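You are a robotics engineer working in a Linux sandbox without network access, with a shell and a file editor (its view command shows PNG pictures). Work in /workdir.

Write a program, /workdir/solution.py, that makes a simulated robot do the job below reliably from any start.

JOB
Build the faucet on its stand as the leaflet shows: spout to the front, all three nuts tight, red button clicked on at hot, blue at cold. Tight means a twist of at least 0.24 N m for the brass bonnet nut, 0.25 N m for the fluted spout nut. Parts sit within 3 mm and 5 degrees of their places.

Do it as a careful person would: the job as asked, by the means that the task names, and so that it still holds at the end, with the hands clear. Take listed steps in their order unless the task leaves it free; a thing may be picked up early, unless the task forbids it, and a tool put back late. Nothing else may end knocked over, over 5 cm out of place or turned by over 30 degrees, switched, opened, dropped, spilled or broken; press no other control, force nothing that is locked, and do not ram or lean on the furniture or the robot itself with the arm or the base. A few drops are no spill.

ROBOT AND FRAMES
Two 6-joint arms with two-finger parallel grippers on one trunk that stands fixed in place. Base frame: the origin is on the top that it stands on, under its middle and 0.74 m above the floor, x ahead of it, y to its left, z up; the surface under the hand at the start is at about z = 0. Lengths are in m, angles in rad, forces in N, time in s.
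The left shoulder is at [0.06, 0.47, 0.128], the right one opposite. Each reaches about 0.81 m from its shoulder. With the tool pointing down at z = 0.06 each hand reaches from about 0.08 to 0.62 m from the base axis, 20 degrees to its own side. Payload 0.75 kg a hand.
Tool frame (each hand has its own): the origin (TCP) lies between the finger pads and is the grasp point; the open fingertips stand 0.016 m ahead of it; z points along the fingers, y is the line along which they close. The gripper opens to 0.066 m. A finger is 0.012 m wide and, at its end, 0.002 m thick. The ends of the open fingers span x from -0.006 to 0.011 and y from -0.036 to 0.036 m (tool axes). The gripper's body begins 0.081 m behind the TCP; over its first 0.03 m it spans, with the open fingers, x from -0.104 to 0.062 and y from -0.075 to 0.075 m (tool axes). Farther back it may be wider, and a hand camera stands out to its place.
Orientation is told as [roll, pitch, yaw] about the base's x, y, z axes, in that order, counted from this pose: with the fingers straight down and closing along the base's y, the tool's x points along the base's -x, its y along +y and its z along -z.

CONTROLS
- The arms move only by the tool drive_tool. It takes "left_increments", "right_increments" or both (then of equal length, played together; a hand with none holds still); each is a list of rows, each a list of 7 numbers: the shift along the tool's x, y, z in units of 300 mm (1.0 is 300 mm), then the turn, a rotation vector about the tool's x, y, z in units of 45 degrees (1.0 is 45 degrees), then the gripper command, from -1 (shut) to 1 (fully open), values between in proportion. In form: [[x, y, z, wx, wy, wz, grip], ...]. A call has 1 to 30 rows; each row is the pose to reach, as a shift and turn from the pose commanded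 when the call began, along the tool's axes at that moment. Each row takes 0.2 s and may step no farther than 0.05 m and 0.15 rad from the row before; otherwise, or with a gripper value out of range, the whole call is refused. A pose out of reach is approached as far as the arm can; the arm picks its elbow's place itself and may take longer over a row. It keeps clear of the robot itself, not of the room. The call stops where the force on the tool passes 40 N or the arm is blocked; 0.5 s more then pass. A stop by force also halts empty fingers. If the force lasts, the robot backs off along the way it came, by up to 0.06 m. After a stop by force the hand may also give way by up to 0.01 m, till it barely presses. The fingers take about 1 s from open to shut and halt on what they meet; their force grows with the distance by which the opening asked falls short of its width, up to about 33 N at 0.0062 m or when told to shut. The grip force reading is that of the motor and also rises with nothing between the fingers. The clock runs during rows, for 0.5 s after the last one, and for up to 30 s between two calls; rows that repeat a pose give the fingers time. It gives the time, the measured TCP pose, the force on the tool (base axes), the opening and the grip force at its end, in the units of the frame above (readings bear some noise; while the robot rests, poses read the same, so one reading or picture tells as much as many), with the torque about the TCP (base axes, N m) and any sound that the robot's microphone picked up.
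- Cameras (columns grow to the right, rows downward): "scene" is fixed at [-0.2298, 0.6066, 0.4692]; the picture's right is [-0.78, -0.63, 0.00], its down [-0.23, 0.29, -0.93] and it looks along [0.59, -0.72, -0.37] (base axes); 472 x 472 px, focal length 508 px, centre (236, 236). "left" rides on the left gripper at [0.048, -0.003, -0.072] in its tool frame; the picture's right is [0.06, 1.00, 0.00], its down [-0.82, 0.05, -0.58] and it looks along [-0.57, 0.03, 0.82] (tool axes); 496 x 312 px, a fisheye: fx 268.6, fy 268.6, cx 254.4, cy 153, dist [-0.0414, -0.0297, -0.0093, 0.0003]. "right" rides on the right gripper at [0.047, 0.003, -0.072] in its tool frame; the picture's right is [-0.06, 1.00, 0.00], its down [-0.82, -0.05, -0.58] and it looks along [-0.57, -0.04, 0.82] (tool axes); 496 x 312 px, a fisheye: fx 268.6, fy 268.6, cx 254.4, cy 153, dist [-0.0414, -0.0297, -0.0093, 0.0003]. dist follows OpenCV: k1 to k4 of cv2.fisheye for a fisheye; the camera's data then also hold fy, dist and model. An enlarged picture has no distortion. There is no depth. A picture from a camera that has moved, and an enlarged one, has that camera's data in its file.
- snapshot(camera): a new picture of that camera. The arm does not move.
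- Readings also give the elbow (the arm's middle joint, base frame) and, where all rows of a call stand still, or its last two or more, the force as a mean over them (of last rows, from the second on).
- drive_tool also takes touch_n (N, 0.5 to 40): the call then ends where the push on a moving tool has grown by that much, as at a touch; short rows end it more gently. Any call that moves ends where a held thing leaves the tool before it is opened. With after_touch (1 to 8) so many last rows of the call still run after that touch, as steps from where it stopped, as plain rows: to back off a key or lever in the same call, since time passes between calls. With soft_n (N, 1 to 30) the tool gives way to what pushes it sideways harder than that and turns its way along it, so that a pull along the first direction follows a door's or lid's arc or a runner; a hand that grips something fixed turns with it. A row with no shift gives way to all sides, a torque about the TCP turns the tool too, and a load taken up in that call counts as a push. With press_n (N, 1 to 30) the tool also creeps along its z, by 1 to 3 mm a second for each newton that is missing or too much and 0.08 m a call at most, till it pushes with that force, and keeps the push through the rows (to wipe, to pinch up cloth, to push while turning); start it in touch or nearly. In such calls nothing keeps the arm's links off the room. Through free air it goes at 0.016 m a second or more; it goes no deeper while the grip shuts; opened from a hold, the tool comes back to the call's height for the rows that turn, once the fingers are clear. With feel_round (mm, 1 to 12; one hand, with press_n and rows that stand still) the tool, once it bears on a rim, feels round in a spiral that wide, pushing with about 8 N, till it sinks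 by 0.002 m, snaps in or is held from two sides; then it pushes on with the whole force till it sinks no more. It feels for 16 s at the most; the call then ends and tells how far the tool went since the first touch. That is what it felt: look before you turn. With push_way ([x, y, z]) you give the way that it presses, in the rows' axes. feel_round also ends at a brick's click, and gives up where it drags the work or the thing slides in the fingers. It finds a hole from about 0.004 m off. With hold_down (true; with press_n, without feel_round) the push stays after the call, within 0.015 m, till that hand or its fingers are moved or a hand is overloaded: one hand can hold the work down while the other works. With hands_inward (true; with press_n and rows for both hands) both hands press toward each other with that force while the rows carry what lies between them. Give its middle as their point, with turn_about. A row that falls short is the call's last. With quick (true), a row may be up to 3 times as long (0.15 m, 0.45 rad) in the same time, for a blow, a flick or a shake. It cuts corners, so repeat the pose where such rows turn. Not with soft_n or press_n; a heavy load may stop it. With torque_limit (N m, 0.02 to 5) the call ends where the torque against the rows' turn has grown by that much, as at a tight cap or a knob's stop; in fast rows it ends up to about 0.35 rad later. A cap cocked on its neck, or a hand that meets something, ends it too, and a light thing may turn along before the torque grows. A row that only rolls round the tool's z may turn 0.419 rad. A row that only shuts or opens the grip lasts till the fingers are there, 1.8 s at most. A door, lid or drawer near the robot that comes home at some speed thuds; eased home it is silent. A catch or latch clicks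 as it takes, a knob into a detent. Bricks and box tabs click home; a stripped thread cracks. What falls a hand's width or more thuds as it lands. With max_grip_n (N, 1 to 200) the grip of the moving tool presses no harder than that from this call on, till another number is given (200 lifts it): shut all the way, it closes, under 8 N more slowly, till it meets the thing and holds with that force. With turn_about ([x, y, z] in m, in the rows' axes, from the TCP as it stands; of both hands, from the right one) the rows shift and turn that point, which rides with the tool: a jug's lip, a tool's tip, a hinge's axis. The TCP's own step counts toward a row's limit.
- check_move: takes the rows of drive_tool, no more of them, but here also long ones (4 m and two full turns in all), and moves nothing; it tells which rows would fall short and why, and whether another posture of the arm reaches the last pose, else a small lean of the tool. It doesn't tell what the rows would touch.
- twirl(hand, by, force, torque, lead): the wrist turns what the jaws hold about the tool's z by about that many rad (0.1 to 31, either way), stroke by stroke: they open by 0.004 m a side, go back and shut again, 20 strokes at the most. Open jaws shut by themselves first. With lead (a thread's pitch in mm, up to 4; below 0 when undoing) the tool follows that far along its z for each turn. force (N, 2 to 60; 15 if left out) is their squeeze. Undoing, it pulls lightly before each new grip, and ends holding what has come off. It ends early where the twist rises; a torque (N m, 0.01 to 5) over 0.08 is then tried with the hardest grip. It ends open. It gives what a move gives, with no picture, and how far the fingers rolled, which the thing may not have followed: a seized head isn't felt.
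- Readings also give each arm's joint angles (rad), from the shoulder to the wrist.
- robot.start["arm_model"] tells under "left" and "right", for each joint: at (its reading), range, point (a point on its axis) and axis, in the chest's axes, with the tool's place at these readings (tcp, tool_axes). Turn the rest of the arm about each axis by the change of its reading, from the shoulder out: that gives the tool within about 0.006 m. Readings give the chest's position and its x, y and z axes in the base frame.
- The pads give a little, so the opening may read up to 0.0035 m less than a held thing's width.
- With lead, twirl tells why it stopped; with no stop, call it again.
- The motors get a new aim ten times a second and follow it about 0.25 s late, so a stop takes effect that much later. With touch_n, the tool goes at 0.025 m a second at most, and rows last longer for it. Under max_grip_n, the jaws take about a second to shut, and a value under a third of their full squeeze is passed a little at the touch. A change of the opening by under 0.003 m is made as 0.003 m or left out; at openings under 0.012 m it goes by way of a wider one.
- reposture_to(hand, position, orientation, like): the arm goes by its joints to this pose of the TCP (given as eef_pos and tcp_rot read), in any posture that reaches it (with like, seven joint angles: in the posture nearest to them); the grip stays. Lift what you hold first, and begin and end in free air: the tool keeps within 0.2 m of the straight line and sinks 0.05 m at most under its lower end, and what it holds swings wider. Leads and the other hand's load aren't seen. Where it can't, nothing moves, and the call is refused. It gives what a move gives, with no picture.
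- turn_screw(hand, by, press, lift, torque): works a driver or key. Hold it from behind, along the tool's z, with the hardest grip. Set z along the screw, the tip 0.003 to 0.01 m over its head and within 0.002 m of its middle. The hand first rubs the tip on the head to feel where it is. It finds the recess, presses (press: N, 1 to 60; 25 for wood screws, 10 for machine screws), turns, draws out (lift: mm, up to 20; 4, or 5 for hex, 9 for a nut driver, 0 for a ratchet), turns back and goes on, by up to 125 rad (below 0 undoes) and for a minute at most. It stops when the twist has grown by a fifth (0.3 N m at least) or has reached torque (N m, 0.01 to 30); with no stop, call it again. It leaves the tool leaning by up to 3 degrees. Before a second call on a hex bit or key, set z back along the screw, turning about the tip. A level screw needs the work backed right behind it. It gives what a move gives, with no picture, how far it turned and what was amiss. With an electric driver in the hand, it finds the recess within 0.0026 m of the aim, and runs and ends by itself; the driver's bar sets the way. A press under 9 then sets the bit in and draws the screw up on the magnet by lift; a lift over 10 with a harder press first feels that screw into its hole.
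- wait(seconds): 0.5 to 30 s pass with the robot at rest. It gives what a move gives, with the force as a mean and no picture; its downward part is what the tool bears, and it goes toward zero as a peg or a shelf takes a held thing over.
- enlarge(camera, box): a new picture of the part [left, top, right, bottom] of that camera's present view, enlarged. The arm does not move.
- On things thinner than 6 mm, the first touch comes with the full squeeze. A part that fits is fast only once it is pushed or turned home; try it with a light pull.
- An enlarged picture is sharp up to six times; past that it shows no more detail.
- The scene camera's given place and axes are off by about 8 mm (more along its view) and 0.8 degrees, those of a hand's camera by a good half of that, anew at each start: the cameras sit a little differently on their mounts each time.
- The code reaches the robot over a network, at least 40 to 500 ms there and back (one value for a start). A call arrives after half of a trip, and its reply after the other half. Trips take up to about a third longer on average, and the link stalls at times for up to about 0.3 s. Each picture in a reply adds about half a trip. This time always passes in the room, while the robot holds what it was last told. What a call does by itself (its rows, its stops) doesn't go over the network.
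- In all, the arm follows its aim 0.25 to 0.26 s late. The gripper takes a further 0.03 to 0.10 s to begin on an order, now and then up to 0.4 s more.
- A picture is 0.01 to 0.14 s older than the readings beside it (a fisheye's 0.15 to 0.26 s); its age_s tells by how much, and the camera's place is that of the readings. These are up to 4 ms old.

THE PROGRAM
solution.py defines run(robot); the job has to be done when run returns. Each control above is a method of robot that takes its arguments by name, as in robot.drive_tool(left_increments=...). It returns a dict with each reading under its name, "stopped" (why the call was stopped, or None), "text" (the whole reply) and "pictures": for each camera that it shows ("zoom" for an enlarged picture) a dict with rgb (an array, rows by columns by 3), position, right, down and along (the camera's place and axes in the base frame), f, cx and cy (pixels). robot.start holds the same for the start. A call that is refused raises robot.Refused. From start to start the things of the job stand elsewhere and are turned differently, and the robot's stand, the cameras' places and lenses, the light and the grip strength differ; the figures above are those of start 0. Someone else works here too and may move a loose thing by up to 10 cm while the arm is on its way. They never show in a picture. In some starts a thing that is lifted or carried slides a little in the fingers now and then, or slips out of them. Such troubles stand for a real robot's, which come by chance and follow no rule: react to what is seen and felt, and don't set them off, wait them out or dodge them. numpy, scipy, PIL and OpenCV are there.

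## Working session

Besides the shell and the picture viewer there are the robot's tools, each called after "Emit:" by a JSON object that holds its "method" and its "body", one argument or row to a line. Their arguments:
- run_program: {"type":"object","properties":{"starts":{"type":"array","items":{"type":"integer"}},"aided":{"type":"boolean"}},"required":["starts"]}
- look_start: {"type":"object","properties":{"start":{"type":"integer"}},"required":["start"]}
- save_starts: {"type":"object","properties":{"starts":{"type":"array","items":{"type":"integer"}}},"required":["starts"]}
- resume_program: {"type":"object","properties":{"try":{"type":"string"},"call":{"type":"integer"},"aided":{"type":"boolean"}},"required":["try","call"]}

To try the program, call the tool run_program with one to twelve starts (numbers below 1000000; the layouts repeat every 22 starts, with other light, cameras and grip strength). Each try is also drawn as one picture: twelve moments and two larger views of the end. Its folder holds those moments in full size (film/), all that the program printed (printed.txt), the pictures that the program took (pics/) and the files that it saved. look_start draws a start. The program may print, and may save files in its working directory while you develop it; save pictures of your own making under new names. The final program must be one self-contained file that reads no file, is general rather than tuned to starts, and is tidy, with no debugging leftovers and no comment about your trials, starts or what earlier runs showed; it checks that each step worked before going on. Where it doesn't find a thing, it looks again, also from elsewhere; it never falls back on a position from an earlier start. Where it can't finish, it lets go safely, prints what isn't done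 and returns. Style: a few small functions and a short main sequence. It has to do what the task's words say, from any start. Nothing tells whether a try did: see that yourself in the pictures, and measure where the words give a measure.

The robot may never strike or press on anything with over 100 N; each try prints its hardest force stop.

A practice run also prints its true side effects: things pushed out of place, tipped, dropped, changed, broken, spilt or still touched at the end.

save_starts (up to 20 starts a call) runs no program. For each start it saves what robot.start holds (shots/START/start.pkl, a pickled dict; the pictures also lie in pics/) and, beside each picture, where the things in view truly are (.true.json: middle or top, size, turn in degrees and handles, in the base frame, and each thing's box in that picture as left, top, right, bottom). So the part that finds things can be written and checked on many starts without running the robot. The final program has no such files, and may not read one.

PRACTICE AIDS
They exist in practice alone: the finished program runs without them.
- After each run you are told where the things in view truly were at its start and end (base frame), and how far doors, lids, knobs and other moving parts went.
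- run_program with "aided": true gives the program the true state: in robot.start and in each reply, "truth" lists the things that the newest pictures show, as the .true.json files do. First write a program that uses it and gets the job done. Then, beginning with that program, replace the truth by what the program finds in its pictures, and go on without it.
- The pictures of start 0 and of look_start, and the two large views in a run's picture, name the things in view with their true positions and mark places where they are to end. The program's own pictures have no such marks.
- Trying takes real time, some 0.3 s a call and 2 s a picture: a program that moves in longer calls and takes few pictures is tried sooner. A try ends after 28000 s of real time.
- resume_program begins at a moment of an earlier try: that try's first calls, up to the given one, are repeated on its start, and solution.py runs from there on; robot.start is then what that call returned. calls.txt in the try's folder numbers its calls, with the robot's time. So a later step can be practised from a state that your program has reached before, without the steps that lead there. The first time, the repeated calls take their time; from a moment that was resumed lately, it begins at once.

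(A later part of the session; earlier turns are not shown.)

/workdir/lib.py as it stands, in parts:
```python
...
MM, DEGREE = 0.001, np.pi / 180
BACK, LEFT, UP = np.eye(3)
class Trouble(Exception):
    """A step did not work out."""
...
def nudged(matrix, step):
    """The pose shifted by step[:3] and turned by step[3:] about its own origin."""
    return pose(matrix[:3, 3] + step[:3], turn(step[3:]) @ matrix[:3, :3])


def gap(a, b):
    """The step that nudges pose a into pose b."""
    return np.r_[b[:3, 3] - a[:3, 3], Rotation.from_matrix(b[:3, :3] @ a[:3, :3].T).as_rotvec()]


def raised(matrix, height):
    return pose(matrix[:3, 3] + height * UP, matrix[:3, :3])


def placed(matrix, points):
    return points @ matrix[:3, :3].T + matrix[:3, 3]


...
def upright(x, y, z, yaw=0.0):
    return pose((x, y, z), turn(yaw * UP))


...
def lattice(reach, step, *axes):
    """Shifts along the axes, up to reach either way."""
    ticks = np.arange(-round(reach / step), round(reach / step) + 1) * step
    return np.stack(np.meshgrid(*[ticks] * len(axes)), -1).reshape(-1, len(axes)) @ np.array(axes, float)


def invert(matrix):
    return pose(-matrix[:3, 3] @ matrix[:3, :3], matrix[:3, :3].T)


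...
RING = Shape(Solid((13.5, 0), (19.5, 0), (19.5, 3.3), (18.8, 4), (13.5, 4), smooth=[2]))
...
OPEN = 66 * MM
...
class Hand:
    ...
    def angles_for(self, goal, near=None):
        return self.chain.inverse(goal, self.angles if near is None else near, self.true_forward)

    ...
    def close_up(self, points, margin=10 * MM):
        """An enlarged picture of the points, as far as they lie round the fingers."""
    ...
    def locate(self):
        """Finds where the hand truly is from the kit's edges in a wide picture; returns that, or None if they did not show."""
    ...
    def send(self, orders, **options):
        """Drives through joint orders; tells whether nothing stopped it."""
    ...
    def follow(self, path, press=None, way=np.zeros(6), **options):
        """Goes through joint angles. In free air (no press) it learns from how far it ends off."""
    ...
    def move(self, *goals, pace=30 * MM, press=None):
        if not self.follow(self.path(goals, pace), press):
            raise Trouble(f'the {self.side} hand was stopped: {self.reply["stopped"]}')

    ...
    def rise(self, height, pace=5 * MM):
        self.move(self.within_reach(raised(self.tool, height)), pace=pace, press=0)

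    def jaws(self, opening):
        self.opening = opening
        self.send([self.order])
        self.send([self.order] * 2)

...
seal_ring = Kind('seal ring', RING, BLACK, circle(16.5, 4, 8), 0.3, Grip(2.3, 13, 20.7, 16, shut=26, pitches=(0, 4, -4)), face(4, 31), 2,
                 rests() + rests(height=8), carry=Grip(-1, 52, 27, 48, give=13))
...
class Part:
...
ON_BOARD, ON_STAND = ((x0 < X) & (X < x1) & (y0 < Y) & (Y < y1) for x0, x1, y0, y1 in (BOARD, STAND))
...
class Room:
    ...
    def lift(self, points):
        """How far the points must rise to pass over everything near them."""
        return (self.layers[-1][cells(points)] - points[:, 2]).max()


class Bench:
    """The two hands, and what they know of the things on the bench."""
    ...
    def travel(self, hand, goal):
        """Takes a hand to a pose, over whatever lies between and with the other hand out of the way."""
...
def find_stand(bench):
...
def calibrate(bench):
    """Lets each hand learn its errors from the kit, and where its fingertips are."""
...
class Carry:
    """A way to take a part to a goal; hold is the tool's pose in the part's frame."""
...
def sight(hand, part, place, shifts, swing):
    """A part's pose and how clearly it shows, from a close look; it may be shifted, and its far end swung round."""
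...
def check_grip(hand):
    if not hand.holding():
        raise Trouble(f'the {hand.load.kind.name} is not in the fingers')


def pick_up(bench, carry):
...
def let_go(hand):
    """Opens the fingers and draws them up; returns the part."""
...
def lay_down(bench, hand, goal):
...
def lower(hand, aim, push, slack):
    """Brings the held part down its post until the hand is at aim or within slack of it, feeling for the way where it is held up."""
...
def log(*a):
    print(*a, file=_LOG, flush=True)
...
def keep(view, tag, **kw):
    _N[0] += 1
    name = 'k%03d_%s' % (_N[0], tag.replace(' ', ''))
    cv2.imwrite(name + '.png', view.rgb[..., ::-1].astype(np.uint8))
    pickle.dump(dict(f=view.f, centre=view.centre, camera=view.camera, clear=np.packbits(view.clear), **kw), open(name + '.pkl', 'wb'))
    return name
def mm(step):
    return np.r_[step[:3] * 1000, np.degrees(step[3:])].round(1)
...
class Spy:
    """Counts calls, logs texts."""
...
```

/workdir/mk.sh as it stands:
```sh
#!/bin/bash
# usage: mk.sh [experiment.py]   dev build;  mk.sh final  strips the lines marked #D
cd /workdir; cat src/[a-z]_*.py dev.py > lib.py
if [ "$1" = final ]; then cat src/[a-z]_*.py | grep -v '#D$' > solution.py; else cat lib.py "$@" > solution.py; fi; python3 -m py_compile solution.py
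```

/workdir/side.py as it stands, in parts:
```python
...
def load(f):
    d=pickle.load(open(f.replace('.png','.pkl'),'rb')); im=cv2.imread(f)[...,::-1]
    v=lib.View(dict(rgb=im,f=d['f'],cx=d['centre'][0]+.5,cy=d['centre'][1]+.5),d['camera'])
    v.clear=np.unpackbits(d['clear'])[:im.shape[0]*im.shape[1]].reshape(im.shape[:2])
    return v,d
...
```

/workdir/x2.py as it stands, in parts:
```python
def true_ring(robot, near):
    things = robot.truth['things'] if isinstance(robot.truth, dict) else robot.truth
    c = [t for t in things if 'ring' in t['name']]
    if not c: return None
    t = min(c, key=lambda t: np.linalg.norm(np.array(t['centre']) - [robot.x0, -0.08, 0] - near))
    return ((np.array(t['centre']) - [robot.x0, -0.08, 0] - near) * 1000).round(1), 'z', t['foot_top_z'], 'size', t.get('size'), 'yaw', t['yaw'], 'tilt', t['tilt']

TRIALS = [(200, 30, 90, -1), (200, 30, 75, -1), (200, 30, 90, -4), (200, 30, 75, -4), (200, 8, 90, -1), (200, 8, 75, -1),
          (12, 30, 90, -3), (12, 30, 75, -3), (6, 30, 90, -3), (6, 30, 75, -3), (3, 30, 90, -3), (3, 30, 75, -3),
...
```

Emit:
{"method": "run_program", "body": {
  "starts": [0,1,2],
  "aided": true
}}

```text
start 0: the program ran to its end; ended at 119 s after 107 calls; force stops 0; side effects: none; picture: runs/053_start0/film.png
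truly, at the start (base frame, m): chrome deck plate middle [0.409, -0.08, 0.019], turned -90.0 degrees; valve cartridge middle [0.246, 0.115, 0.047], turned -90.0 degrees; fiber gasket middle [0.246, 0.172, 0.022], turned -90.0 degrees; chrome dome middle [0.316, 0.128, 0.031], turned -90.0 degrees; cross handle middle [0.329, 0.218, 0.022], turned -90.0 degrees; spout seal ring middle [0.44, -0.325, 0.022], turned -90.0 degrees; valve cartridge middle [0.246, -0.275, 0.047], turned -90.0 degrees; fiber gasket middle [0.246, -0.332, 0.022], turned -90.0 degrees; chrome dome middle [0.316, -0.288, 0.031], turned -90.0 degrees; cross handle middle [0.329, -0.378, 0.022], turned -90.0 degrees; spout seal ring middle [0.44, -0.395, 0.022], turned -90.0 degrees; swing spout middle [0.439, 0.169, 0.045], turned -180.0 degrees; spray diverter middle [0.384, -0.33, 0.03], turned -90.0 degrees; brass bonnet nut middle [0.252, 0.246, 0.023], turned -22.0 degrees; red index button middle [0.382, 0.185, 0.019], turned -90.0 degrees; brass bonnet nut middle [0.252, -0.395, 0.023], turned -90.0 degrees
truly, at the end (base frame, m): chrome deck plate middle [0.407, -0.081, 0.019], turned -90.0 degrees; valve cartridge middle [0.245, 0.115, 0.047], turned -90.0 degrees; fiber gasket middle [0.246, 0.172, 0.022], turned -90.0 degrees; chrome dome middle [0.315, 0.127, 0.031], turned -90.0 degrees; cross handle middle [0.329, 0.217, 0.022], turned -90.0 degrees; spout seal ring middle [0.436, -0.32, 0.047], turned -89.0 degrees; valve cartridge middle [0.243, -0.275, 0.047], turned -90.0 degrees; fiber gasket middle [0.242, -0.332, 0.022], turned -91.0 degrees; chrome dome middle [0.313, -0.289, 0.031], turned -90.0 degrees; cross handle middle [0.325, -0.379, 0.022], turned -90.0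 degrees; spout seal ring middle [0.187, -0.417, 0.01], turned 149.0 degrees; swing spout middle [0.438, 0.168, 0.045], turned 180.0 degrees; spray diverter middle [0.38, -0.331, 0.03], turned -89.0 degrees; brass bonnet nut middle [0.252, 0.246, 0.023], turned -22.0 degrees; red index button middle [0.382, 0.184, 0.019], turned -90.0 degrees; brass bonnet nut middle [0.248, -0.395, 0.023], turned -90.0 degrees

start 1: the program ran to its end; ended at 131 s after 90 calls; force stops 1, the hardest at 53 N; side effects: none; picture: runs/053_start1/film.png
truly, at the start (base frame, m): chrome deck plate middle [0.409, -0.08, 0.019], turned -90.0 degrees; valve cartridge middle [0.246, 0.115, 0.047], turned -90.0 degrees; fiber gasket middle [0.246, 0.172, 0.022], turned -90.0 degrees; chrome dome middle [0.316, 0.128, 0.031], turned -90.0 degrees; cross handle middle [0.185, 0.241, 0.012], turned 115.0 degrees; spout seal ring middle [0.44, -0.325, 0.022], turned -90.0 degrees; valve cartridge middle [0.246, -0.275, 0.047], turned -90.0 degrees; fiber gasket middle [0.246, -0.332, 0.022], turned -90.0 degrees; chrome dome middle [0.316, -0.288, 0.031], turned -90.0 degrees; cross handle middle [0.329, -0.378, 0.022], turned -90.0 degrees; spout seal ring middle [0.44, -0.395, 0.022], turned -90.0 degrees; swing spout middle [0.439, 0.169, 0.045], turned -180.0 degrees; spray diverter middle [0.382, -0.391, 0.03], turned 60.0 degrees; brass bonnet nut middle [0.252, 0.235, 0.023], turned -90.0 degrees; red index button middle [0.389, 0.179, 0.019], turned 138.0 degrees; brass bonnet nut middle [0.252, -0.395, 0.023], turned -90.0 degrees
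truly, at the end (base frame, m): chrome deck plate middle [0.409, -0.08, 0.019], turned -90.0 degrees; valve cartridge middle [0.246, 0.115, 0.047], turned -90.0 degrees; fiber gasket middle [0.246, 0.172, 0.022], turned -90.0 degrees; chrome dome middle [0.316, 0.128, 0.031], turned -90.0 degrees; cross handle middle [0.185, 0.241, 0.012], turned 115.0 degrees; spout seal ring middle [0.44, -0.324, 0.022], turned -100.0 degrees; valve cartridge middle [0.246, -0.275, 0.047], turned -90.0 degrees; fiber gasket middle [0.246, -0.332, 0.022], turned -90.0 degrees; chrome dome middle [0.316, -0.288, 0.031], turned -90.0 degrees; cross handle middle [0.329, -0.378, 0.022], turned -90.0 degrees; spout seal ring middle [0.44, -0.395, 0.022], turned -90.0 degrees; swing spout middle [0.439, 0.169, 0.045], turned -180.0 degrees; spray diverter middle [0.382, -0.391, 0.03], turned 60.0 degrees; brass bonnet nut middle [0.252, 0.235, 0.023], turned -90.0 degrees; red index button middle [0.389, 0.179, 0.019], turned 138.0 degrees; brass bonnet nut middle [0.252, -0.395, 0.023], turned -90.0 degrees

start 2: the program ran to its end; ended at 141 s after 90 calls; force stops 0; side effects: none; picture: runs/053_start2/film.png
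truly, at the start (base frame, m): chrome deck plate middle [0.509, -0.08, 0.019], turned -90.0 degrees; valve cartridge middle [0.346, 0.115, 0.047], turned -90.0 degrees; fiber gasket middle [0.346, 0.172, 0.022], turned -90.0 degrees; chrome dome middle [0.416, 0.128, 0.031], turned -90.0 degrees; cross handle middle [0.277, 0.137, 0.01], turned 45.0 degrees; spout seal ring middle [0.54, -0.325, 0.022], turned -90.0 degrees; valve cartridge middle [0.346, -0.275, 0.047], turned -90.0 degrees; fiber gasket middle [0.346, -0.332, 0.022], turned -90.0 degrees; chrome dome middle [0.416, -0.288, 0.031], turned -90.0 degrees; cross handle middle [0.435, -0.404, 0.022], turned 153.0 degrees; spout seal ring middle [0.54, -0.395, 0.022], turned -90.0 degrees; swing spout middle [0.539, 0.169, 0.045], turned -180.0 degrees; spray diverter middle [0.581, -0.4, 0.018], turned 70.0 degrees; brass bonnet nut middle [0.348, 0.242, 0.023], turned 44.0 degrees; red index button middle [0.482, 0.185, 0.019], turned -90.0 degrees; brass bonnet nut middle [0.352, -0.395, 0.023], turned -90.0 degrees
truly, at the end (base frame, m): chrome deck plate middle [0.51, -0.08, 0.019], turned -90.0 degrees; valve cartridge middle [0.346, 0.115, 0.047], turned -90.0 degrees; fiber gasket middle [0.346, 0.172, 0.022], turned -90.0 degrees; chrome dome middle [0.416, 0.128, 0.031], turned -90.0 degrees; cross handle middle [0.277, 0.137, 0.01], turned 45.0 degrees; spout seal ring middle [0.567, -0.327, 0.015], turned -91.0 degrees; valve cartridge middle [0.347, -0.275, 0.047], turned -90.0 degrees; fiber gasket middle [0.347, -0.332, 0.022], turned -90.0 degrees; chrome dome middle [0.417, -0.288, 0.031], turned -90.0 degrees; cross handle middle [0.436, -0.404, 0.022], turned 153.0 degrees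; spout seal ring middle [0.542, -0.394, 0.022], turned -104.0 degrees; swing spout middle [0.539, 0.169, 0.045], turned -180.0 degrees; spray diverter middle [0.601, -0.402, 0.007], turned 85.0 degrees; brass bonnet nut middle [0.348, 0.242, 0.023], turned 44.0 degrees; red index button middle [0.482, 0.185, 0.019], turned -90.0 degrees; brass bonnet nut middle [0.353, -0.395, 0.023], turned -90.0 degrees
```

```bash
cd /workdir; for k in 0 1 2; do sed 's/  */ /g; s/\[ /[/g; s/array//g; s/\. / /g; s/\.\]/]/g' runs/053_start$k/dev.log | grep -vE 'tips|locate|pre seal' | sed "s/drive_tool: stopped in//; s/(right hand).*left the tool.*/LEFT/" | cut -c1-110; done
```

```text
TRIAL 200 90 -4
 [-0.7 0.2 0.2] w 37.7 f 33.5 [5 3 -0] [-0.8 -0.7 -0 ] [0.039, 0.039, 0.004] -90.0 0
 [-0.3 0.8 2.3] w 37.7 f 33.7 [0 -1 -7] [0.2 -0.7 3 ] [0.039, 0.039, 0.004] -90.0 0
 [-0.4 0.4 3.4] w 37.7 f 33.3 [7 2 -4] [0.2 -0.7 4 ] [0.039, 0.039, 0.004] -90.0 0
 [-1.2 2 4.2] w 37.7 f 32.5 [-10 -5 0] [-0.8 0.3 5 ] [0.039, 0.039, 0.004] -90.0 0
 [-0.3 0.6 5.8] w 34.3 f 33.4 [-2 1 -7] [0.2 -0.7 5 ] [0.039, 0.039, 0.004] -89.0 1
 [-0.5 0.6 6.8] w 30.4 f 34.7 [13 5 -6] [-0.8 -0.7 5 ] [0.039, 0.039, 0.004] -90.0 1
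 [-1.3 0 7.7] w 22.8 f 25.2 [-3 -2 -10] [0.2 -0.7 23 ] [0.039, 0.039, 0.004] -83.0 132
 [-1.3 0 7.8] w 22.8 f 33.4 [-2 -2 -17] [0.2 -1.7 22 ] [0.039, 0.039, 0.004] -83.0 126
 [-1.4 0 7.9] w 22.8 f 33.0 [-2 -2 -19] [0.2 -1.7 22 ] [0.039, 0.039, 0.004] -83.0 126
 [-1.4 0 8 ] w 22.8 f 33.2 [4 1 -18] [0.2 -1.7 22 ] [0.039, 0.039, 0.004] -83.0 126
 [-1.4 0 8.1] w 22.8 f 32.8 [2 0 -19] [0.2 -1.7 22 ] [0.039, 0.039, 0.004] -83.0 126
 [-1.5 0.1 8.6] w 22.8 f 33.6 [-0 -2 -22] [0.2 -1.7 22 ] [0.039, 0.039, 0.004] -83.0 125
 [-1.5 0.1 9 ] w 22.5 f 32.8 [0 -1 -21] [0.2 -1.7 22 ] [0.039, 0.039, 0.004] -83.0 125
 [-1.6 0.1 9.4] w 22.5 f 33.5 [4 0 -22] [0.2 -1.7 22 ] [0.039, 0.039, 0.004] -83.0 125
 [-1.7 0.1 9.8] w 22.5 f 33.2 [3 1 -22] [0.2 -1.7 22 ] [0.039, 0.039, 0.004] -83.0 125
 [-1.7 0.1 10.5] w 22.3 f 32.8 [4 2 -24] [0.2 -1.7 22 ] [0.039, 0.039, 0.004] -83.0 125
 #62  row 5 LEFT
TROUBLE the right hand was stopped: stopped in row 5 LEFT
TRIAL 200 75 -4
 [1 1.3 0.4] w 36.8 f 33.0 [-7 -3 0] [-1.3 0.2 -0 ] [0.039, 0.039, 0.004] -90.0 0
 [1.3 1.7 2.6] w 36.8 f 33.2 [1 0 -6] [-0.3 1.2 2 ] [0.039, 0.039, 0.004] -90.0 0
 [1.3 1.6 3.1] w 36.8 f 33.1 [-1 0 -6] [-0.3 1.2 3 ] [0.039, 0.039, 0.004] -90.0 0
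 [1 1.4 5 ] w 36.8 f 33.1 [-0 1 -6] [-0.3 0.2 5 ] [0.039, 0.039, 0.004] -90.0 0
 [0.9 1.4 6.3] w 33.6 f 34.3 [1 -1 -6] [-1.3 1.2 5 ] [0.039, 0.039, 0.004] -90.0 1
 [0.2 1.7 7.2] w 28.8 f 34.8 [-1 -1 -11] [-1.3 0.2 5 ] [0.039, 0.039, 0.004] -85.0 1
 [-0.7 1.3 8.8] w 22.5 f 32.8 [-6 -0 -12] [-2.3 1.2 8 ] [0.039, 0.039, 0.004] -90.0 2
 [-0.6 1.3 8.9] w 22.5 f 32.8 [-1 -0 -12] [-2.3 1.2 8 ] [0.039, 0.039, 0.004] -90.0 2
 [-0.6 1.4 8.9] w 22.5 f 33.2 [-7 -2 -14] [-2.3 1.2 8 ] [0.039, 0.039, 0.004] -90.0 2
 [-0.6 1.4 9 ] w 22.5 f 33.1 [4 1 -14] [-2.3 1.2 8 ] [0.039, 0.039, 0.004] -90.0 2
 [-0.6 1.4 9.1] w 22.5 f 33.0 [2 0 -16] [-2.3 1.2 8 ] [0.039, 0.039, 0.004] -90.0 2
 [-0.6 1.4 9.3] w 22.5 f 32.7 [2 -0 -17] [-2.3 1.2 8 ] [0.039, 0.039, 0.004] -90.0 2
 [-0.5 1.3 9.7] w 22.5 f 33.0 [2 -0 -19] [-2.3 1.2 8 ] [0.039, 0.039, 0.004] -90.0 2
 [-0.5 1.2 10.2] w 22.5 f 32.7 [2 1 -19] [-2.3 1.2 9 ] [0.039, 0.039, 0.004] -90.0 2
 [-0.6 1.2 11 ] w 22.3 f 32.2 [2 -1 -20] [-2.3 1.2 10 ] [0.039, 0.039, 0.004] -90.0 2
 [-0.7 1 11.9] w 22.3 f 32.6 [2 0 -19] [-2.3 1.2 10 ] [0.039, 0.039, 0.004] -90.0 2
 #105 drive_tool: right hand out of reach, approached as far as the arm can: row 12 (row 12: the arm would mee
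TRIAL 4 90 -4
 [-0.7 0.2 0 ] w 38.7 f 4.1 [8 4 0] [-0.1 -0.1 -0 ] [0.039, 0.039, 0.004] -90.0 0
 [-0.9 0.6 2.2] w 38.7 f 4.1 [4 1 -5] [-0.1 -0.1 3 ] [0.039, 0.039, 0.004] -90.0 0
 [-0.5 0.7 3 ] w 38.7 f 3.5 [-0 1 -7] [-0.1 0.9 3 ] [0.039, 0.039, 0.004] -90.0 0
 [-0.3 1.1 4.4] w 38.7 f 3.4 [2 -0 -6] [-0.1 0.9 5 ] [0.039, 0.039, 0.004] -90.0 0
 [-0.8 0.5 5.7] w 38.7 f 5.5 [-0 -1 -6] [-0.1 -0.1 5 ] [0.039, 0.039, 0.004] -90.0 0
 [-1.9 1.4 6.8] w 38.4 f 4.5 [11 6 -3] [-2.1 0.9 5 ] [0.039, 0.039, 0.004] -90.0 0
 [-0.9 0.8 9 ] w 38.1 f 5.1 [-1 -0 -6] [-0.1 -0.1 5 ] [0.039, 0.039, 0.004] -90.0 0
 [-0.1 0.6 10.2] w 38.7 f 3.8 [11 4 -1] [-0.1 -0.1 5 ] [0.039, 0.039, 0.004] -90.0 1
 [0 1.2 12.2] w 38.4 f 5.0 [2 0 -4] [-0.1 0.9 5 ] [0.039, 0.039, 0.004] -90.0 0
 #48  row 1 LEFT
 [0.4 1 12.6] w 21.7 f 0.0 [-2 -0 -1] [-0.1 0.9 -0 ] [0.039, 0.039, 0.004] -100.0 0
 [-0.9 -0.4 13.4] w 0.0 f 22.0 [12 3 -3] [-0.1 0.9 -0 ] [0.039, 0.039, 0.004] -100.0 0
 #54  row 1 (right hand): the force on the tool passed its limit at 53 N (the readings are from after the stop
TRIAL 4 75 -4
 [-0.2 0.6 -0 ] w 37.5 f 5.7 [-9 -2 1] [-0.1 -0 1 ] [0.039, 0.039, 0.004] -90.0 0
 [-0.8 0.8 1.5] w 37.5 f 5.1 [0 0 -7] [-1.1 -0 2 ] [0.039, 0.039, 0.004] -90.0 0
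 [-0.7 0.9 3 ] w 37.5 f 4.9 [-0 -0 -6] [-1.1 1 4 ] [0.039, 0.039, 0.004] -90.0 0
 [-0.6 0.9 3.9] w 37.5 f 5.2 [-1 -2 -7] [-0.1 1 5 ] [0.039, 0.039, 0.004] -90.0 0
 [0.3 0.8 6.6] w 36.6 f 4.1 [5 2 -4] [0.9 1 5 ] [0.039, 0.039, 0.004] -90.0 0
 [0.1 2 7.6] w 37.2 f 5.4 [13 2 -3] [-0.1 2 5 ] [0.039, 0.039, 0.004] -90.0 0
 [-0.8 1 8.8] w 36.6 f 3.1 [2 1 -6] [-1.1 1 5 ] [0.039, 0.039, 0.004] -90.0 0
 [-0.6 0.5 9.8] w 36.9 f 4.9 [-8 -2 1] [-0.1 -0 5 ] [0.039, 0.039, 0.004] -90.0 0
 [-0.6 0.7 11 ] w 36.6 f 3.3 [0 -0 -7] [-0.1 -0 5 ] [0.039, 0.039, 0.004] -90.0 0
 #83  row 3 LEFT
 [-0.3 0.7 13.1] w 23.6 f 0.0 [0 1 0] [-0.1 -0 0 ] [0.039, 0.039, 0.004] -90.0 0
 [-0.8 -0.5 15.6] w 0.0 f 0.0 [9 3 -4] [-0.1 -0 0 ] [0.039, 0.039, 0.004] -90.0 0
 #88 drive_tool: right hand out of reach, approached as far as the arm can: row 12 (row 12: the arm would meet
TRIAL 12 90 -4
 [0.4 0.7 1.7] w 38.4 f 11.3 [3 1 0] [0.9 -0.5 1 ] [0.039, 0.039, 0.004] -90.0 0
 [0.5 0.8 3.2] w 38.4 f 10.6 [-2 0 -6] [0.9 -0.5 3 ] [0.039, 0.039, 0.004] -90.0 0
 [1.3 1.2 5.1] w 38.4 f 11.3 [1 -0 -6] [1.9 -0.5 4 ] [0.039, 0.039, 0.004] -90.0 0
 [-0.1 0.6 4 ] w 38.4 f 11.2 [12 3 -4] [-0.1 -0.5 4 ] [0.039, 0.039, 0.004] -90.0 0
 [1 1.2 7.5] w 36.6 f 11.2 [6 3 -4] [0.9 -0.5 5 ] [0.039, 0.039, 0.004] -91.0 4
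 [-0.2 0.3 7.1] w 38.1 f 13.0 [14 5 -2] [-0.1 -1.5 4 ] [0.039, 0.039, 0.004] -91.0 4
 [1.2 1.5 10.6] w 36.6 f 15.5 [1 -1 -5] [1.9 -0.5 6 ] [0.039, 0.039, 0.004] -91.0 7
 [0.9 1.7 10.2] w 38.1 f 13.1 [8 3 -3] [0.9 -0.5 5 ] [0.039, 0.039, 0.004] -91.0 7
 [0.3 0.9 11.1] w 37.2 f 10.9 [7 2 -5] [0.9 -0.5 6 ] [0.039, 0.039, 0.004] -91.0 7
 #46  row 3 LEFT
 [-3.6 0.8 12.8] w 21.0 f 7.0 [-7 -1 4] [4.9 -2.5 4 ] [0.039, 0.039, 0.004] -96.0 18
 [-5.2 1.2 14.4] w 15.6 f 10.4 [-1 3 2] [4.9 -2.5 3 ] [0.039, 0.039, 0.004] -97.0 26
 [-5 1.5 14.8] w 14.7 f 10.1 [-29 -7 5] [5.9 -2.5 3 ] [0.039, 0.039, 0.004] -100.0 28
 [4.4 0.1 19 ] w 0.0 f 0.0 [-7 -1 0] [24.9 -2.5 -5 ] [0.039, 0.039, 0.004] -91.0 45
TRIAL 200 90 -1
 [0.7 0.7 -0.1] w 37.8 f 29.8 [-1 -0 0] [2.2 1 1 ] [0.039, 0.039, 0.004] -90.0 0
 [0.3 0.9 0.8] w 37.8 f 30.0 [-2 -1 -5] [1.2 1 2 ] [0.039, 0.039, 0.004] -90.0 0
 [0.8 1.2 1.8] w 37.8 f 29.4 [4 2 -6] [2.2 1 3 ] [0.039, 0.039, 0.004] -90.0 0
 [1.2 1 3.4] w 37.8 f 30.1 [-1 -1 -7] [2.2 1 4 ] [0.039, 0.039, 0.004] -90.0 0
 [0.7 0.4 4.7] w 37.2 f 30.5 [12 2 -3] [2.2 -1 5 ] [0.039, 0.039, 0.004] -95.0 1
 [-0.6 0.8 5.3] w 35.1 f 30.0 [0 -1 -7] [0.2 -1 5 ] [0.039, 0.039, 0.004] -95.0 1
 [0.3 1.2 6.9] w 35.4 f 30.0 [-0 0 -6] [1.2 0 5 ] [0.039, 0.039, 0.004] -95.0 1
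 [-0 0.6 8.8] w 35.4 f 30.2 [6 -0 -5] [1.2 0 5 ] [0.039, 0.039, 0.004] -94.0 3
 [0.4 0.4 9.5] w 33.9 f 30.8 [3 0 -5] [1.2 1 5 ] [0.039, 0.039, 0.004] -104.0 1
 #85  row 3 LEFT
 [-0.4 0.5 10.4] w 0.0 f 23.5 [-9 -3 -2] [1.2 1 0 ] [0.039, 0.039, 0.004] -104.0 0
```

```bash
cd /workdir; python3 - <<'P'
from PIL import Image
import glob
rows=[]
for k,idx in ((0,(0,3,4,5,6)),(0,(16,19,20,21,22)),(2,(13,17,18,20,21))):
    fs=sorted(glob.glob('runs/053_start%d/k*lift.png'%k)); rows.append([Image.open(fs[i]).rotate(180).resize((330,330)) for i in idx])
W=Image.new('RGB',(330*5,330*3))
for j,r in enumerate(rows):
    for i,m in enumerate(r): W.paste(m,(330*i,330*j))
W.save('v/a.png')
P
```

```text
(no output)
```

View /workdir/v/a.png

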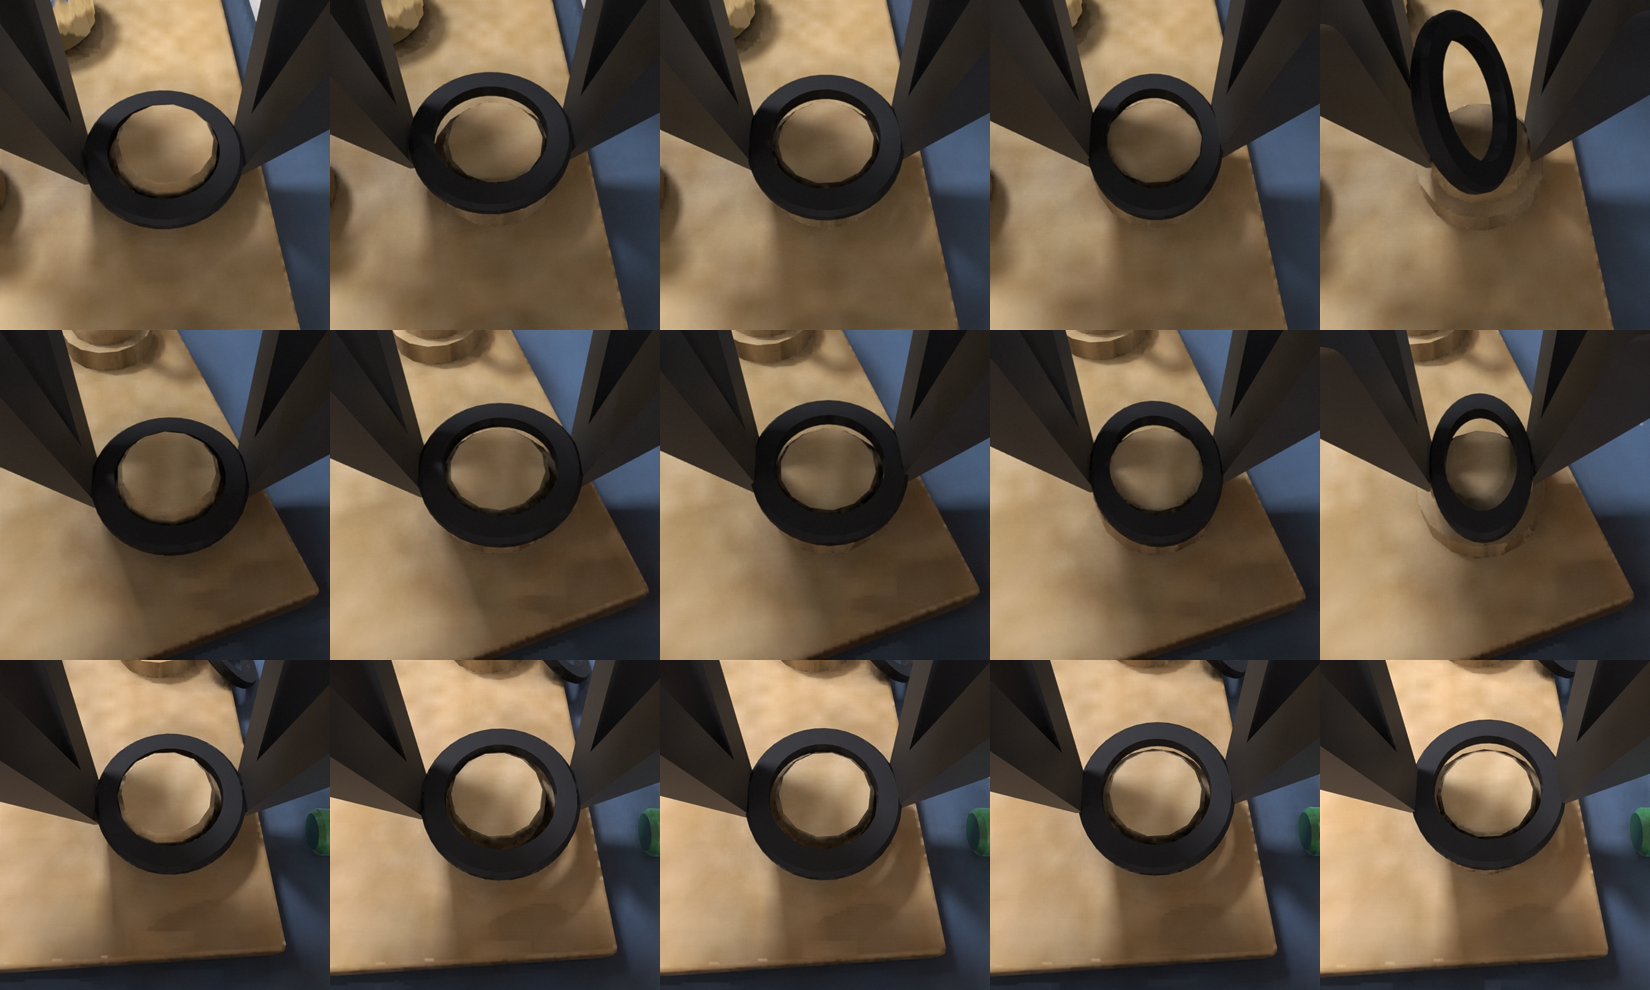

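```bash
cd /workdir; python3 - <<'P'
s=open('x2.py').read()
s=s[:s.index('TRIALS =')]+'''
def approach(bench, hand, y, heading, low):
    part = Part(seal_ring, upright(0.151, y * MM, 0.02)); grip = replace(seal_ring.carry, low=low); hold = grip.tool(heading, 0)
    hand.opening = OPEN; tool = part.place @ hold
    bench.travel(hand, raised(tool, 20 * MM)); hand.locate()
    part.place, clarity = sight(hand, part, part.place, lattice(4 * MM, 0.5 * MM, BACK, LEFT), 6 * MM)
    t = true_ring(hand.robot, part.place[:3, 3] + 2 * MM * UP)
    if t is None or abs(t[0]).max() > 3.5 or t[8] > 2: raise Trouble('not on the peg %s' % (t,))
    log('  yaw', t[6])
    hand.jaws(52 * MM); tool = part.place @ hold
    hand.move(raised(tool, 12 * MM), pace=3 * MM); hand.move(tool, pace=4 * MM); hand.move(tool, pace=4 * MM)
    return part, grip, hold, tool

def state(hand, tag, tool, at=None):
    t = ''
    if at is not None:
        keep(hand.close_up(placed(at, RING.cloud), 25 * MM), tag); t = true_ring(hand.robot, at[:3, 3] + 2 * MM * UP); t = t and (t[0], t[6], t[8])
    log('  ', tag, mm(gap(tool, hand.tool))[:3], 'w %.1f' % (hand.width / MM), 'f', hand.reply['right_grasp_force'], t)

def tiny(bench, hand, y, heading, widths):
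    for w in widths:
        log('TRIAL tiny', heading, w)
        part, grip, hold, tool = approach(bench, hand, y, heading, -3)
        hand.jaws(0); hand.jaws(44 * MM); hand.jaws(w * MM); state(hand, 'shut', tool)
        hand.follow(hand.path([raised(hand.tool, 13 * MM)], MM), 0); state(hand, 'up', tool, part.place)
        hand.send([hand.order] * 15); state(hand, 'later', tool, part.place)
        hand.follow(hand.path([raised(tool, 2 * MM)], MM), 0); hand.jaws(50 * MM); hand.rise(15 * MM)

def slow(bench, hand, y, heading, low, pace, count):
    for _ in range(count):
        log('TRIAL slow', heading, low, pace)
        part, grip, hold, tool = approach(bench, hand, y, heading, low)
        hand.jaws(0); state(hand, 'shut', tool)
        hand.grip, hand.load = grip, Part(seal_ring, invert(hand.tool) @ part.place)
        path = hand.path([raised(hand.tool, 3 * MM)], MM) ; start = hand.tool
        path = [hand.angles_for(raised(start, h * MM)) for h in [1, 2, 3, *np.arange(3 + pace, 13, pace)]]
        hand.follow(path, 0); state(hand, 'up', tool)
        if hand.width > 10 * MM: hand.follow(hand.path([raised(hand.tool, 15 * MM)], 2 * MM), 0)
        state(hand, 'high', tool, part.place)
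        if hand.width < 10 * MM:
            hand.load = None; hand.jaws(50 * MM); hand.rise(15 * MM); continue
        laid = lay_down(bench, hand, upright(-0.118, -0.18, 0)); goal = upright(0.151, y * MM, 22.7 * MM)
        carry = Carry(hand, laid, seal_ring.grip, seal_ring.grip.tool(0, 0), goal); pick_up(bench, carry)
        bench.travel(hand, raised(goal, 15 * MM) @ invert(hand.load.place)); hand.locate(); check_grip(hand)
        place, _ = sight(hand, hand.load, hand.tool @ hand.load.place, lattice(3 * MM, 0.5 * MM, BACK, LEFT), 6 * MM)
        hand.load.place = invert(hand.tool) @ place; aim = goal @ invert(hand.load.place)
        hand.move(raised(aim, 10 * MM), pace=2 * MM); lower(hand, aim, 4, 1.5 * MM); let_go(hand)

def drag(bench, hand, y, heading, way, force, far):
    log('TRIAL drag', heading, way, force, far)
    part, grip, hold, tool = approach(bench, hand, y, heading, -5)
    hand.opening = 0; hand.send([hand.order], max_grip_n=force); hand.send([hand.order] * 3); state(hand, 'shut', tool)
    hand.follow(hand.path([raised(tool, 7 * MM)], MM), 0); state(hand, 'up', tool, part.place)
    way = np.array([np.cos(way * DEGREE), np.sin(way * DEGREE), 0, 0, 0, 0]) * MM
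    for d in range(6, far + 1, 6):
        hand.follow(hand.path([nudged(raised(tool, 7 * MM), way * d)], 2 * MM), 0); state(hand, 'drag', tool, part.place)
        if hand.width < 20 * MM: break
    hand.opening = 52 * MM; hand.send([hand.order], max_grip_n=200); hand.rise(30 * MM); state(hand, 'end', tool, part.place)

def run(robot):
    k = int(os.getcwd().split('start')[-1]) - 100
    robot = Spy(robot); bench = Bench(robot); find_stand(bench)
    robot.x0 = 0.289 if bench.hands[0].kit[0, 3] < 0.34 else 0.389
    bench.hands = bench.hands[:1]; calibrate(bench); hand = bench.hands[0]
    bench.clutter = ON_BOARD * 0.09
    jobs = [[(tiny, 90, (39, 38.7, 38.4, 38.1, 37.5)), (tiny, 75, (37.8, 37.5, 37.2, 36.9, 36.3))],
            [(drag, 90, 90, 4, 42), (drag, 0, 180, 2, 42)],
            [(slow, 90, -1.5, 0.3, 3), (slow, 90, -2.5, 0.3, 3)],
            [(slow, 90, -2.5, 0.6, 3), (slow, 90, -1.5, 0.6, 3)],
            [(slow, 90, -2.5, 1, 3), (slow, 75, -2.5, 0.4, 3)]][k % 5]
    for y, (job, *args) in zip((-245, -315), jobs):
        try: job(bench, hand, y, *args)
        except Trouble as t:
            log('TROUBLE', t); hand.load = None; hand.jaws(50 * MM); hand.rise(30 * MM)
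'''
open('x4.py','w').write(s)
P
./mk.sh x4.py
```

```text
(no output)
```

Emit:
{"method": "run_program", "body": {
  "starts": [100,101,102,103,104],
  "aided": true
}}

```text
start 100: the program ran to its end; ended at 216 s after 118 calls; force stops 0; side effects: none; picture: runs/054_start100/film.png
truly, at the start (base frame, m): chrome deck plate middle [0.409, -0.08, 0.019], turned -90.0 degrees; valve cartridge middle [0.246, 0.115, 0.047], turned -90.0 degrees; fiber gasket middle [0.246, 0.172, 0.022], turned -90.0 degrees; chrome dome middle [0.316, 0.128, 0.031], turned -90.0 degrees; cross handle middle [0.329, 0.218, 0.022], turned -90.0 degrees; spout seal ring middle [0.44, -0.325, 0.022], turned -90.0 degrees; valve cartridge middle [0.246, -0.275, 0.047], turned -90.0 degrees; fiber gasket middle [0.246, -0.332, 0.022], turned -90.0 degrees; chrome dome middle [0.316, -0.288, 0.031], turned -90.0 degrees; cross handle middle [0.362, -0.401, 0.022], turned -113.0 degrees; spout seal ring middle [0.44, -0.395, 0.022], turned -90.0 degrees; swing spout middle [0.439, 0.169, 0.045], turned -180.0 degrees; spray diverter middle [0.472, -0.443, 0.018], turned 170.0 degrees; brass bonnet nut middle [0.252, 0.235, 0.023], turned -90.0 degrees; red index button middle [0.382, 0.185, 0.019], turned -90.0 degrees; brass bonnet nut middle [0.252, -0.395, 0.023], turned -90.0 degrees
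truly, at the end (base frame, m): chrome deck plate middle [0.409, -0.08, 0.019], turned -90.0 degrees; valve cartridge middle [0.246, 0.115, 0.047], turned -90.0 degrees; fiber gasket middle [0.246, 0.172, 0.022], turned -90.0 degrees; chrome dome middle [0.316, 0.128, 0.031], turned -90.0 degrees; cross handle middle [0.329, 0.218, 0.022], turned -90.0 degrees; spout seal ring middle [0.421, -0.322, 0.032], turned -91.0 degrees; valve cartridge middle [0.246, -0.275, 0.047], turned -90.0 degrees; fiber gasket middle [0.246, -0.332, 0.022], turned -90.0 degrees; chrome dome middle [0.316, -0.288, 0.031], turned -90.0 degrees; cross handle middle [0.362, -0.401, 0.022], turned -113.0 degrees; spout seal ring middle [0.423, -0.39, 0.031], turned -105.0 degrees; swing spout middle [0.439, 0.169, 0.045], turned -180.0 degrees; spray diverter middle [0.472, -0.443, 0.018], turned 170.0 degrees; brass bonnet nut middle [0.252, 0.235, 0.023], turned -90.0 degrees; red index button middle [0.382, 0.185, 0.019], turned -90.0 degrees; brass bonnet nut middle [0.252, -0.395, 0.023], turned -90.0 degrees

start 101: the program ran to its end; ended at 114 s after 65 calls; force stops 0; side effects: none; picture: runs/054_start101/film.png
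truly, at the start (base frame, m): chrome deck plate middle [0.409, -0.08, 0.019], turned -90.0 degrees; valve cartridge middle [0.246, 0.115, 0.047], turned -90.0 degrees; fiber gasket middle [0.246, 0.172, 0.022], turned -90.0 degrees; chrome dome middle [0.316, 0.128, 0.031], turned -90.0 degrees; cross handle middle [0.189, 0.169, 0.012], turned 94.0 degrees; spout seal ring middle [0.44, -0.325, 0.022], turned -90.0 degrees; valve cartridge middle [0.246, -0.275, 0.047], turned -90.0 degrees; fiber gasket middle [0.246, -0.332, 0.022], turned -90.0 degrees; chrome dome middle [0.316, -0.288, 0.031], turned -90.0 degrees; cross handle middle [0.329, -0.378, 0.022], turned -90.0 degrees; spout seal ring middle [0.44, -0.395, 0.022], turned -90.0 degrees; swing spout middle [0.439, 0.169, 0.045], turned -180.0 degrees; spray diverter middle [0.423, -0.356, 0.018], turned -124.0 degrees; brass bonnet nut middle [0.234, 0.242, 0.023], turned 38.0 degrees; red index button middle [0.382, 0.185, 0.019], turned -90.0 degrees; brass bonnet nut middle [0.252, -0.395, 0.023], turned -90.0 degrees
truly, at the end (base frame, m): chrome deck plate middle [0.409, -0.08, 0.019], turned -90.0 degrees; valve cartridge middle [0.246, 0.115, 0.047], turned -90.0 degrees; fiber gasket middle [0.246, 0.172, 0.022], turned -90.0 degrees; chrome dome middle [0.316, 0.128, 0.031], turned -90.0 degrees; cross handle middle [0.188, 0.17, 0.012], turned 94.0 degrees; spout seal ring middle [0.44, -0.327, 0.022], turned -86.0 degrees; valve cartridge middle [0.246, -0.275, 0.047], turned -90.0 degrees; fiber gasket middle [0.246, -0.332, 0.022], turned -90.0 degrees; chrome dome middle [0.316, -0.288, 0.031], turned -90.0 degrees; cross handle middle [0.329, -0.378, 0.022], turned -90.0 degrees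; spout seal ring middle [0.441, -0.394, 0.022], turned -90.0 degrees; swing spout middle [0.439, 0.169, 0.045], turned -180.0 degrees; spray diverter middle [0.406, -0.363, 0.018], turned -64.0 degrees; brass bonnet nut middle [0.234, 0.242, 0.023], turned 38.0 degrees; red index button middle [0.382, 0.185, 0.019], turned -90.0 degrees; brass bonnet nut middle [0.252, -0.395, 0.023], turned -90.0 degrees

start 102: the program ran to its end; ended at 418 s after 210 calls; force stops 0; side effects: none; picture: runs/054_start102/film.png
truly, at the start (base frame, m): chrome deck plate middle [0.509, -0.08, 0.019], turned -90.0 degrees; valve cartridge middle [0.346, 0.115, 0.047], turned -90.0 degrees; fiber gasket middle [0.346, 0.172, 0.022], turned -90.0 degrees; chrome dome middle [0.416, 0.128, 0.031], turned -90.0 degrees; cross handle middle [0.417, 0.306, 0.01], turned 106.0 degrees; spout seal ring middle [0.54, -0.325, 0.022], turned -90.0 degrees; valve cartridge middle [0.346, -0.275, 0.047], turned -90.0 degrees; fiber gasket middle [0.346, -0.332, 0.022], turned -90.0 degrees; chrome dome middle [0.416, -0.288, 0.031], turned -90.0 degrees; cross handle middle [0.429, -0.378, 0.022], turned -90.0 degrees; spout seal ring middle [0.54, -0.395, 0.022], turned -90.0 degrees; swing spout middle [0.539, 0.169, 0.045], turned -180.0 degrees; spray diverter middle [0.473, -0.445, 0.018], turned 13.0 degrees; brass bonnet nut middle [0.352, 0.235, 0.023], turned -90.0 degrees; red index button middle [0.482, 0.185, 0.019], turned -90.0 degrees; brass bonnet nut middle [0.352, -0.395, 0.023], turned -90.0 degrees
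truly, at the end (base frame, m): chrome deck plate middle [0.509, -0.08, 0.019], turned -90.0 degrees; valve cartridge middle [0.346, 0.115, 0.047], turned -90.0 degrees; fiber gasket middle [0.346, 0.172, 0.022], turned -90.0 degrees; chrome dome middle [0.416, 0.128, 0.031], turned -90.0 degrees; cross handle middle [0.417, 0.306, 0.01], turned 106.0 degrees; spout seal ring middle [0.559, -0.325, 0.021], turned -88.0 degrees; valve cartridge middle [0.346, -0.275, 0.047], turned -90.0 degrees; fiber gasket middle [0.345, -0.332, 0.022], turned -90.0 degrees; chrome dome middle [0.415, -0.288, 0.031], turned -90.0 degrees; cross handle middle [0.428, -0.378, 0.022], turned -90.0 degrees; spout seal ring middle [0.535, -0.375, 0.032], turned 179.0 degrees; swing spout middle [0.539, 0.169, 0.045], turned -180.0 degrees; spray diverter middle [0.473, -0.445, 0.018], turned 13.0 degrees; brass bonnet nut middle [0.352, 0.235, 0.023], turned -90.0 degrees; red index button middle [0.482, 0.185, 0.019], turned -90.0 degrees; brass bonnet nut middle [0.351, -0.395, 0.023], turned -90.0 degrees

start 103: the program ran to its end; ended at 154 s after 93 calls; force stops 1, the hardest at 47 N; side effects: none; picture: runs/054_start103/film.png
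truly, at the start (base frame, m): chrome deck plate middle [0.409, -0.08, 0.019], turned -90.0 degrees; valve cartridge middle [0.246, 0.115, 0.047], turned -90.0 degrees; fiber gasket middle [0.246, 0.172, 0.022], turned -90.0 degrees; chrome dome middle [0.316, 0.128, 0.031], turned -90.0 degrees; cross handle middle [0.188, 0.171, 0.012], turned 1.0 degrees; spout seal ring middle [0.44, -0.325, 0.022], turned -90.0 degrees; valve cartridge middle [0.246, -0.275, 0.047], turned -90.0 degrees; fiber gasket middle [0.246, -0.332, 0.022], turned -90.0 degrees; chrome dome middle [0.328, -0.275, 0.031], turned -72.0 degrees; cross handle middle [0.329, -0.378, 0.022], turned -90.0 degrees; spout seal ring middle [0.44, -0.395, 0.022], turned -90.0 degrees; swing spout middle [0.439, 0.169, 0.045], turned -180.0 degrees; spray diverter middle [0.483, -0.42, 0.018], turned -102.0 degrees; brass bonnet nut middle [0.252, 0.235, 0.023], turned -90.0 degrees; red index button middle [0.367, 0.17, 0.019], turned -162.0 degrees; brass bonnet nut middle [0.235, -0.391, 0.023], turned 30.0 degrees
truly, at the end (base frame, m): chrome deck plate middle [0.409, -0.08, 0.019], turned -90.0 degrees; valve cartridge middle [0.246, 0.115, 0.047], turned -90.0 degrees; fiber gasket middle [0.246, 0.172, 0.022], turned -90.0 degrees; chrome dome middle [0.316, 0.128, 0.031], turned -90.0 degrees; cross handle middle [0.188, 0.171, 0.012], turned 0.0 degrees; spout seal ring middle [0.173, -0.26, 0.002], turned -106.0 degrees; valve cartridge middle [0.245, -0.275, 0.047], turned -90.0 degrees; fiber gasket middle [0.246, -0.332, 0.022], turned -90.0 degrees; chrome dome middle [0.327, -0.275, 0.031], turned -72.0 degrees; cross handle middle [0.328, -0.378, 0.022], turned -90.0 degrees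; spout seal ring middle [0.173, -0.26, 0.006], turned -84.0 degrees; swing spout middle [0.439, 0.169, 0.045], turned -180.0 degrees; spray diverter middle [0.483, -0.42, 0.018], turned -102.0 degrees; brass bonnet nut middle [0.252, 0.235, 0.023], turned -90.0 degrees; red index button middle [0.367, 0.17, 0.019], turned -162.0 degrees; brass bonnet nut middle [0.234, -0.391, 0.023], turned 30.0 degrees

start 104: the program ran to its end; ended at 178 s after 102 calls; force stops 0; side effects: none; picture: runs/054_start104/film.png
truly, at the start (base frame, m): chrome deck plate middle [0.509, -0.08, 0.019], turned -90.0 degrees; valve cartridge middle [0.346, 0.115, 0.047], turned -90.0 degrees; fiber gasket middle [0.346, 0.172, 0.022], turned -90.0 degrees; chrome dome middle [0.416, 0.128, 0.031], turned -90.0 degrees; cross handle middle [0.429, 0.218, 0.022], turned -90.0 degrees; spout seal ring middle [0.54, -0.325, 0.022], turned -90.0 degrees; valve cartridge middle [0.346, -0.275, 0.047], turned -90.0 degrees; fiber gasket middle [0.346, -0.332, 0.022], turned -90.0 degrees; chrome dome middle [0.416, -0.288, 0.031], turned -90.0 degrees; cross handle middle [0.46, -0.399, 0.022], turned 74.0 degrees; spout seal ring middle [0.54, -0.395, 0.022], turned -90.0 degrees; swing spout middle [0.539, 0.169, 0.045], turned -180.0 degrees; spray diverter middle [0.484, -0.33, 0.03], turned -90.0 degrees; brass bonnet nut middle [0.352, 0.235, 0.023], turned -90.0 degrees; red index button middle [0.482, 0.185, 0.019], turned -90.0 degrees; brass bonnet nut middle [0.352, -0.395, 0.023], turned -90.0 degrees
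truly, at the end (base frame, m): chrome deck plate middle [0.514, -0.079, 0.019], turned -89.0 degrees; valve cartridge middle [0.349, 0.114, 0.047], turned -89.0 degrees; fiber gasket middle [0.348, 0.171, 0.022], turned -89.0 degrees; chrome dome middle [0.418, 0.128, 0.031], turned -89.0 degrees; cross handle middle [0.43, 0.218, 0.022], turned -89.0 degrees; spout seal ring middle [0.55, -0.396, 0.028], turned -30.0 degrees; valve cartridge middle [0.354, -0.276, 0.047], turned -89.0 degrees; fiber gasket middle [0.354, -0.333, 0.022], turned -89.0 degrees; chrome dome middle [0.424, -0.288, 0.031], turned -89.0 degrees; cross handle middle [0.469, -0.398, 0.022], turned 74.0 degrees; spout seal ring middle [0.552, -0.394, 0.022], turned -85.0 degrees; swing spout middle [0.54, 0.171, 0.045], turned -179.0 degrees; spray diverter middle [0.493, -0.329, 0.03], turned -89.0 degrees; brass bonnet nut middle [0.353, 0.234, 0.023], turned -89.0 degrees; red index button middle [0.484, 0.186, 0.019], turned -89.0 degrees; brass bonnet nut middle [0.361, -0.396, 0.023], turned -89.0 degrees
```

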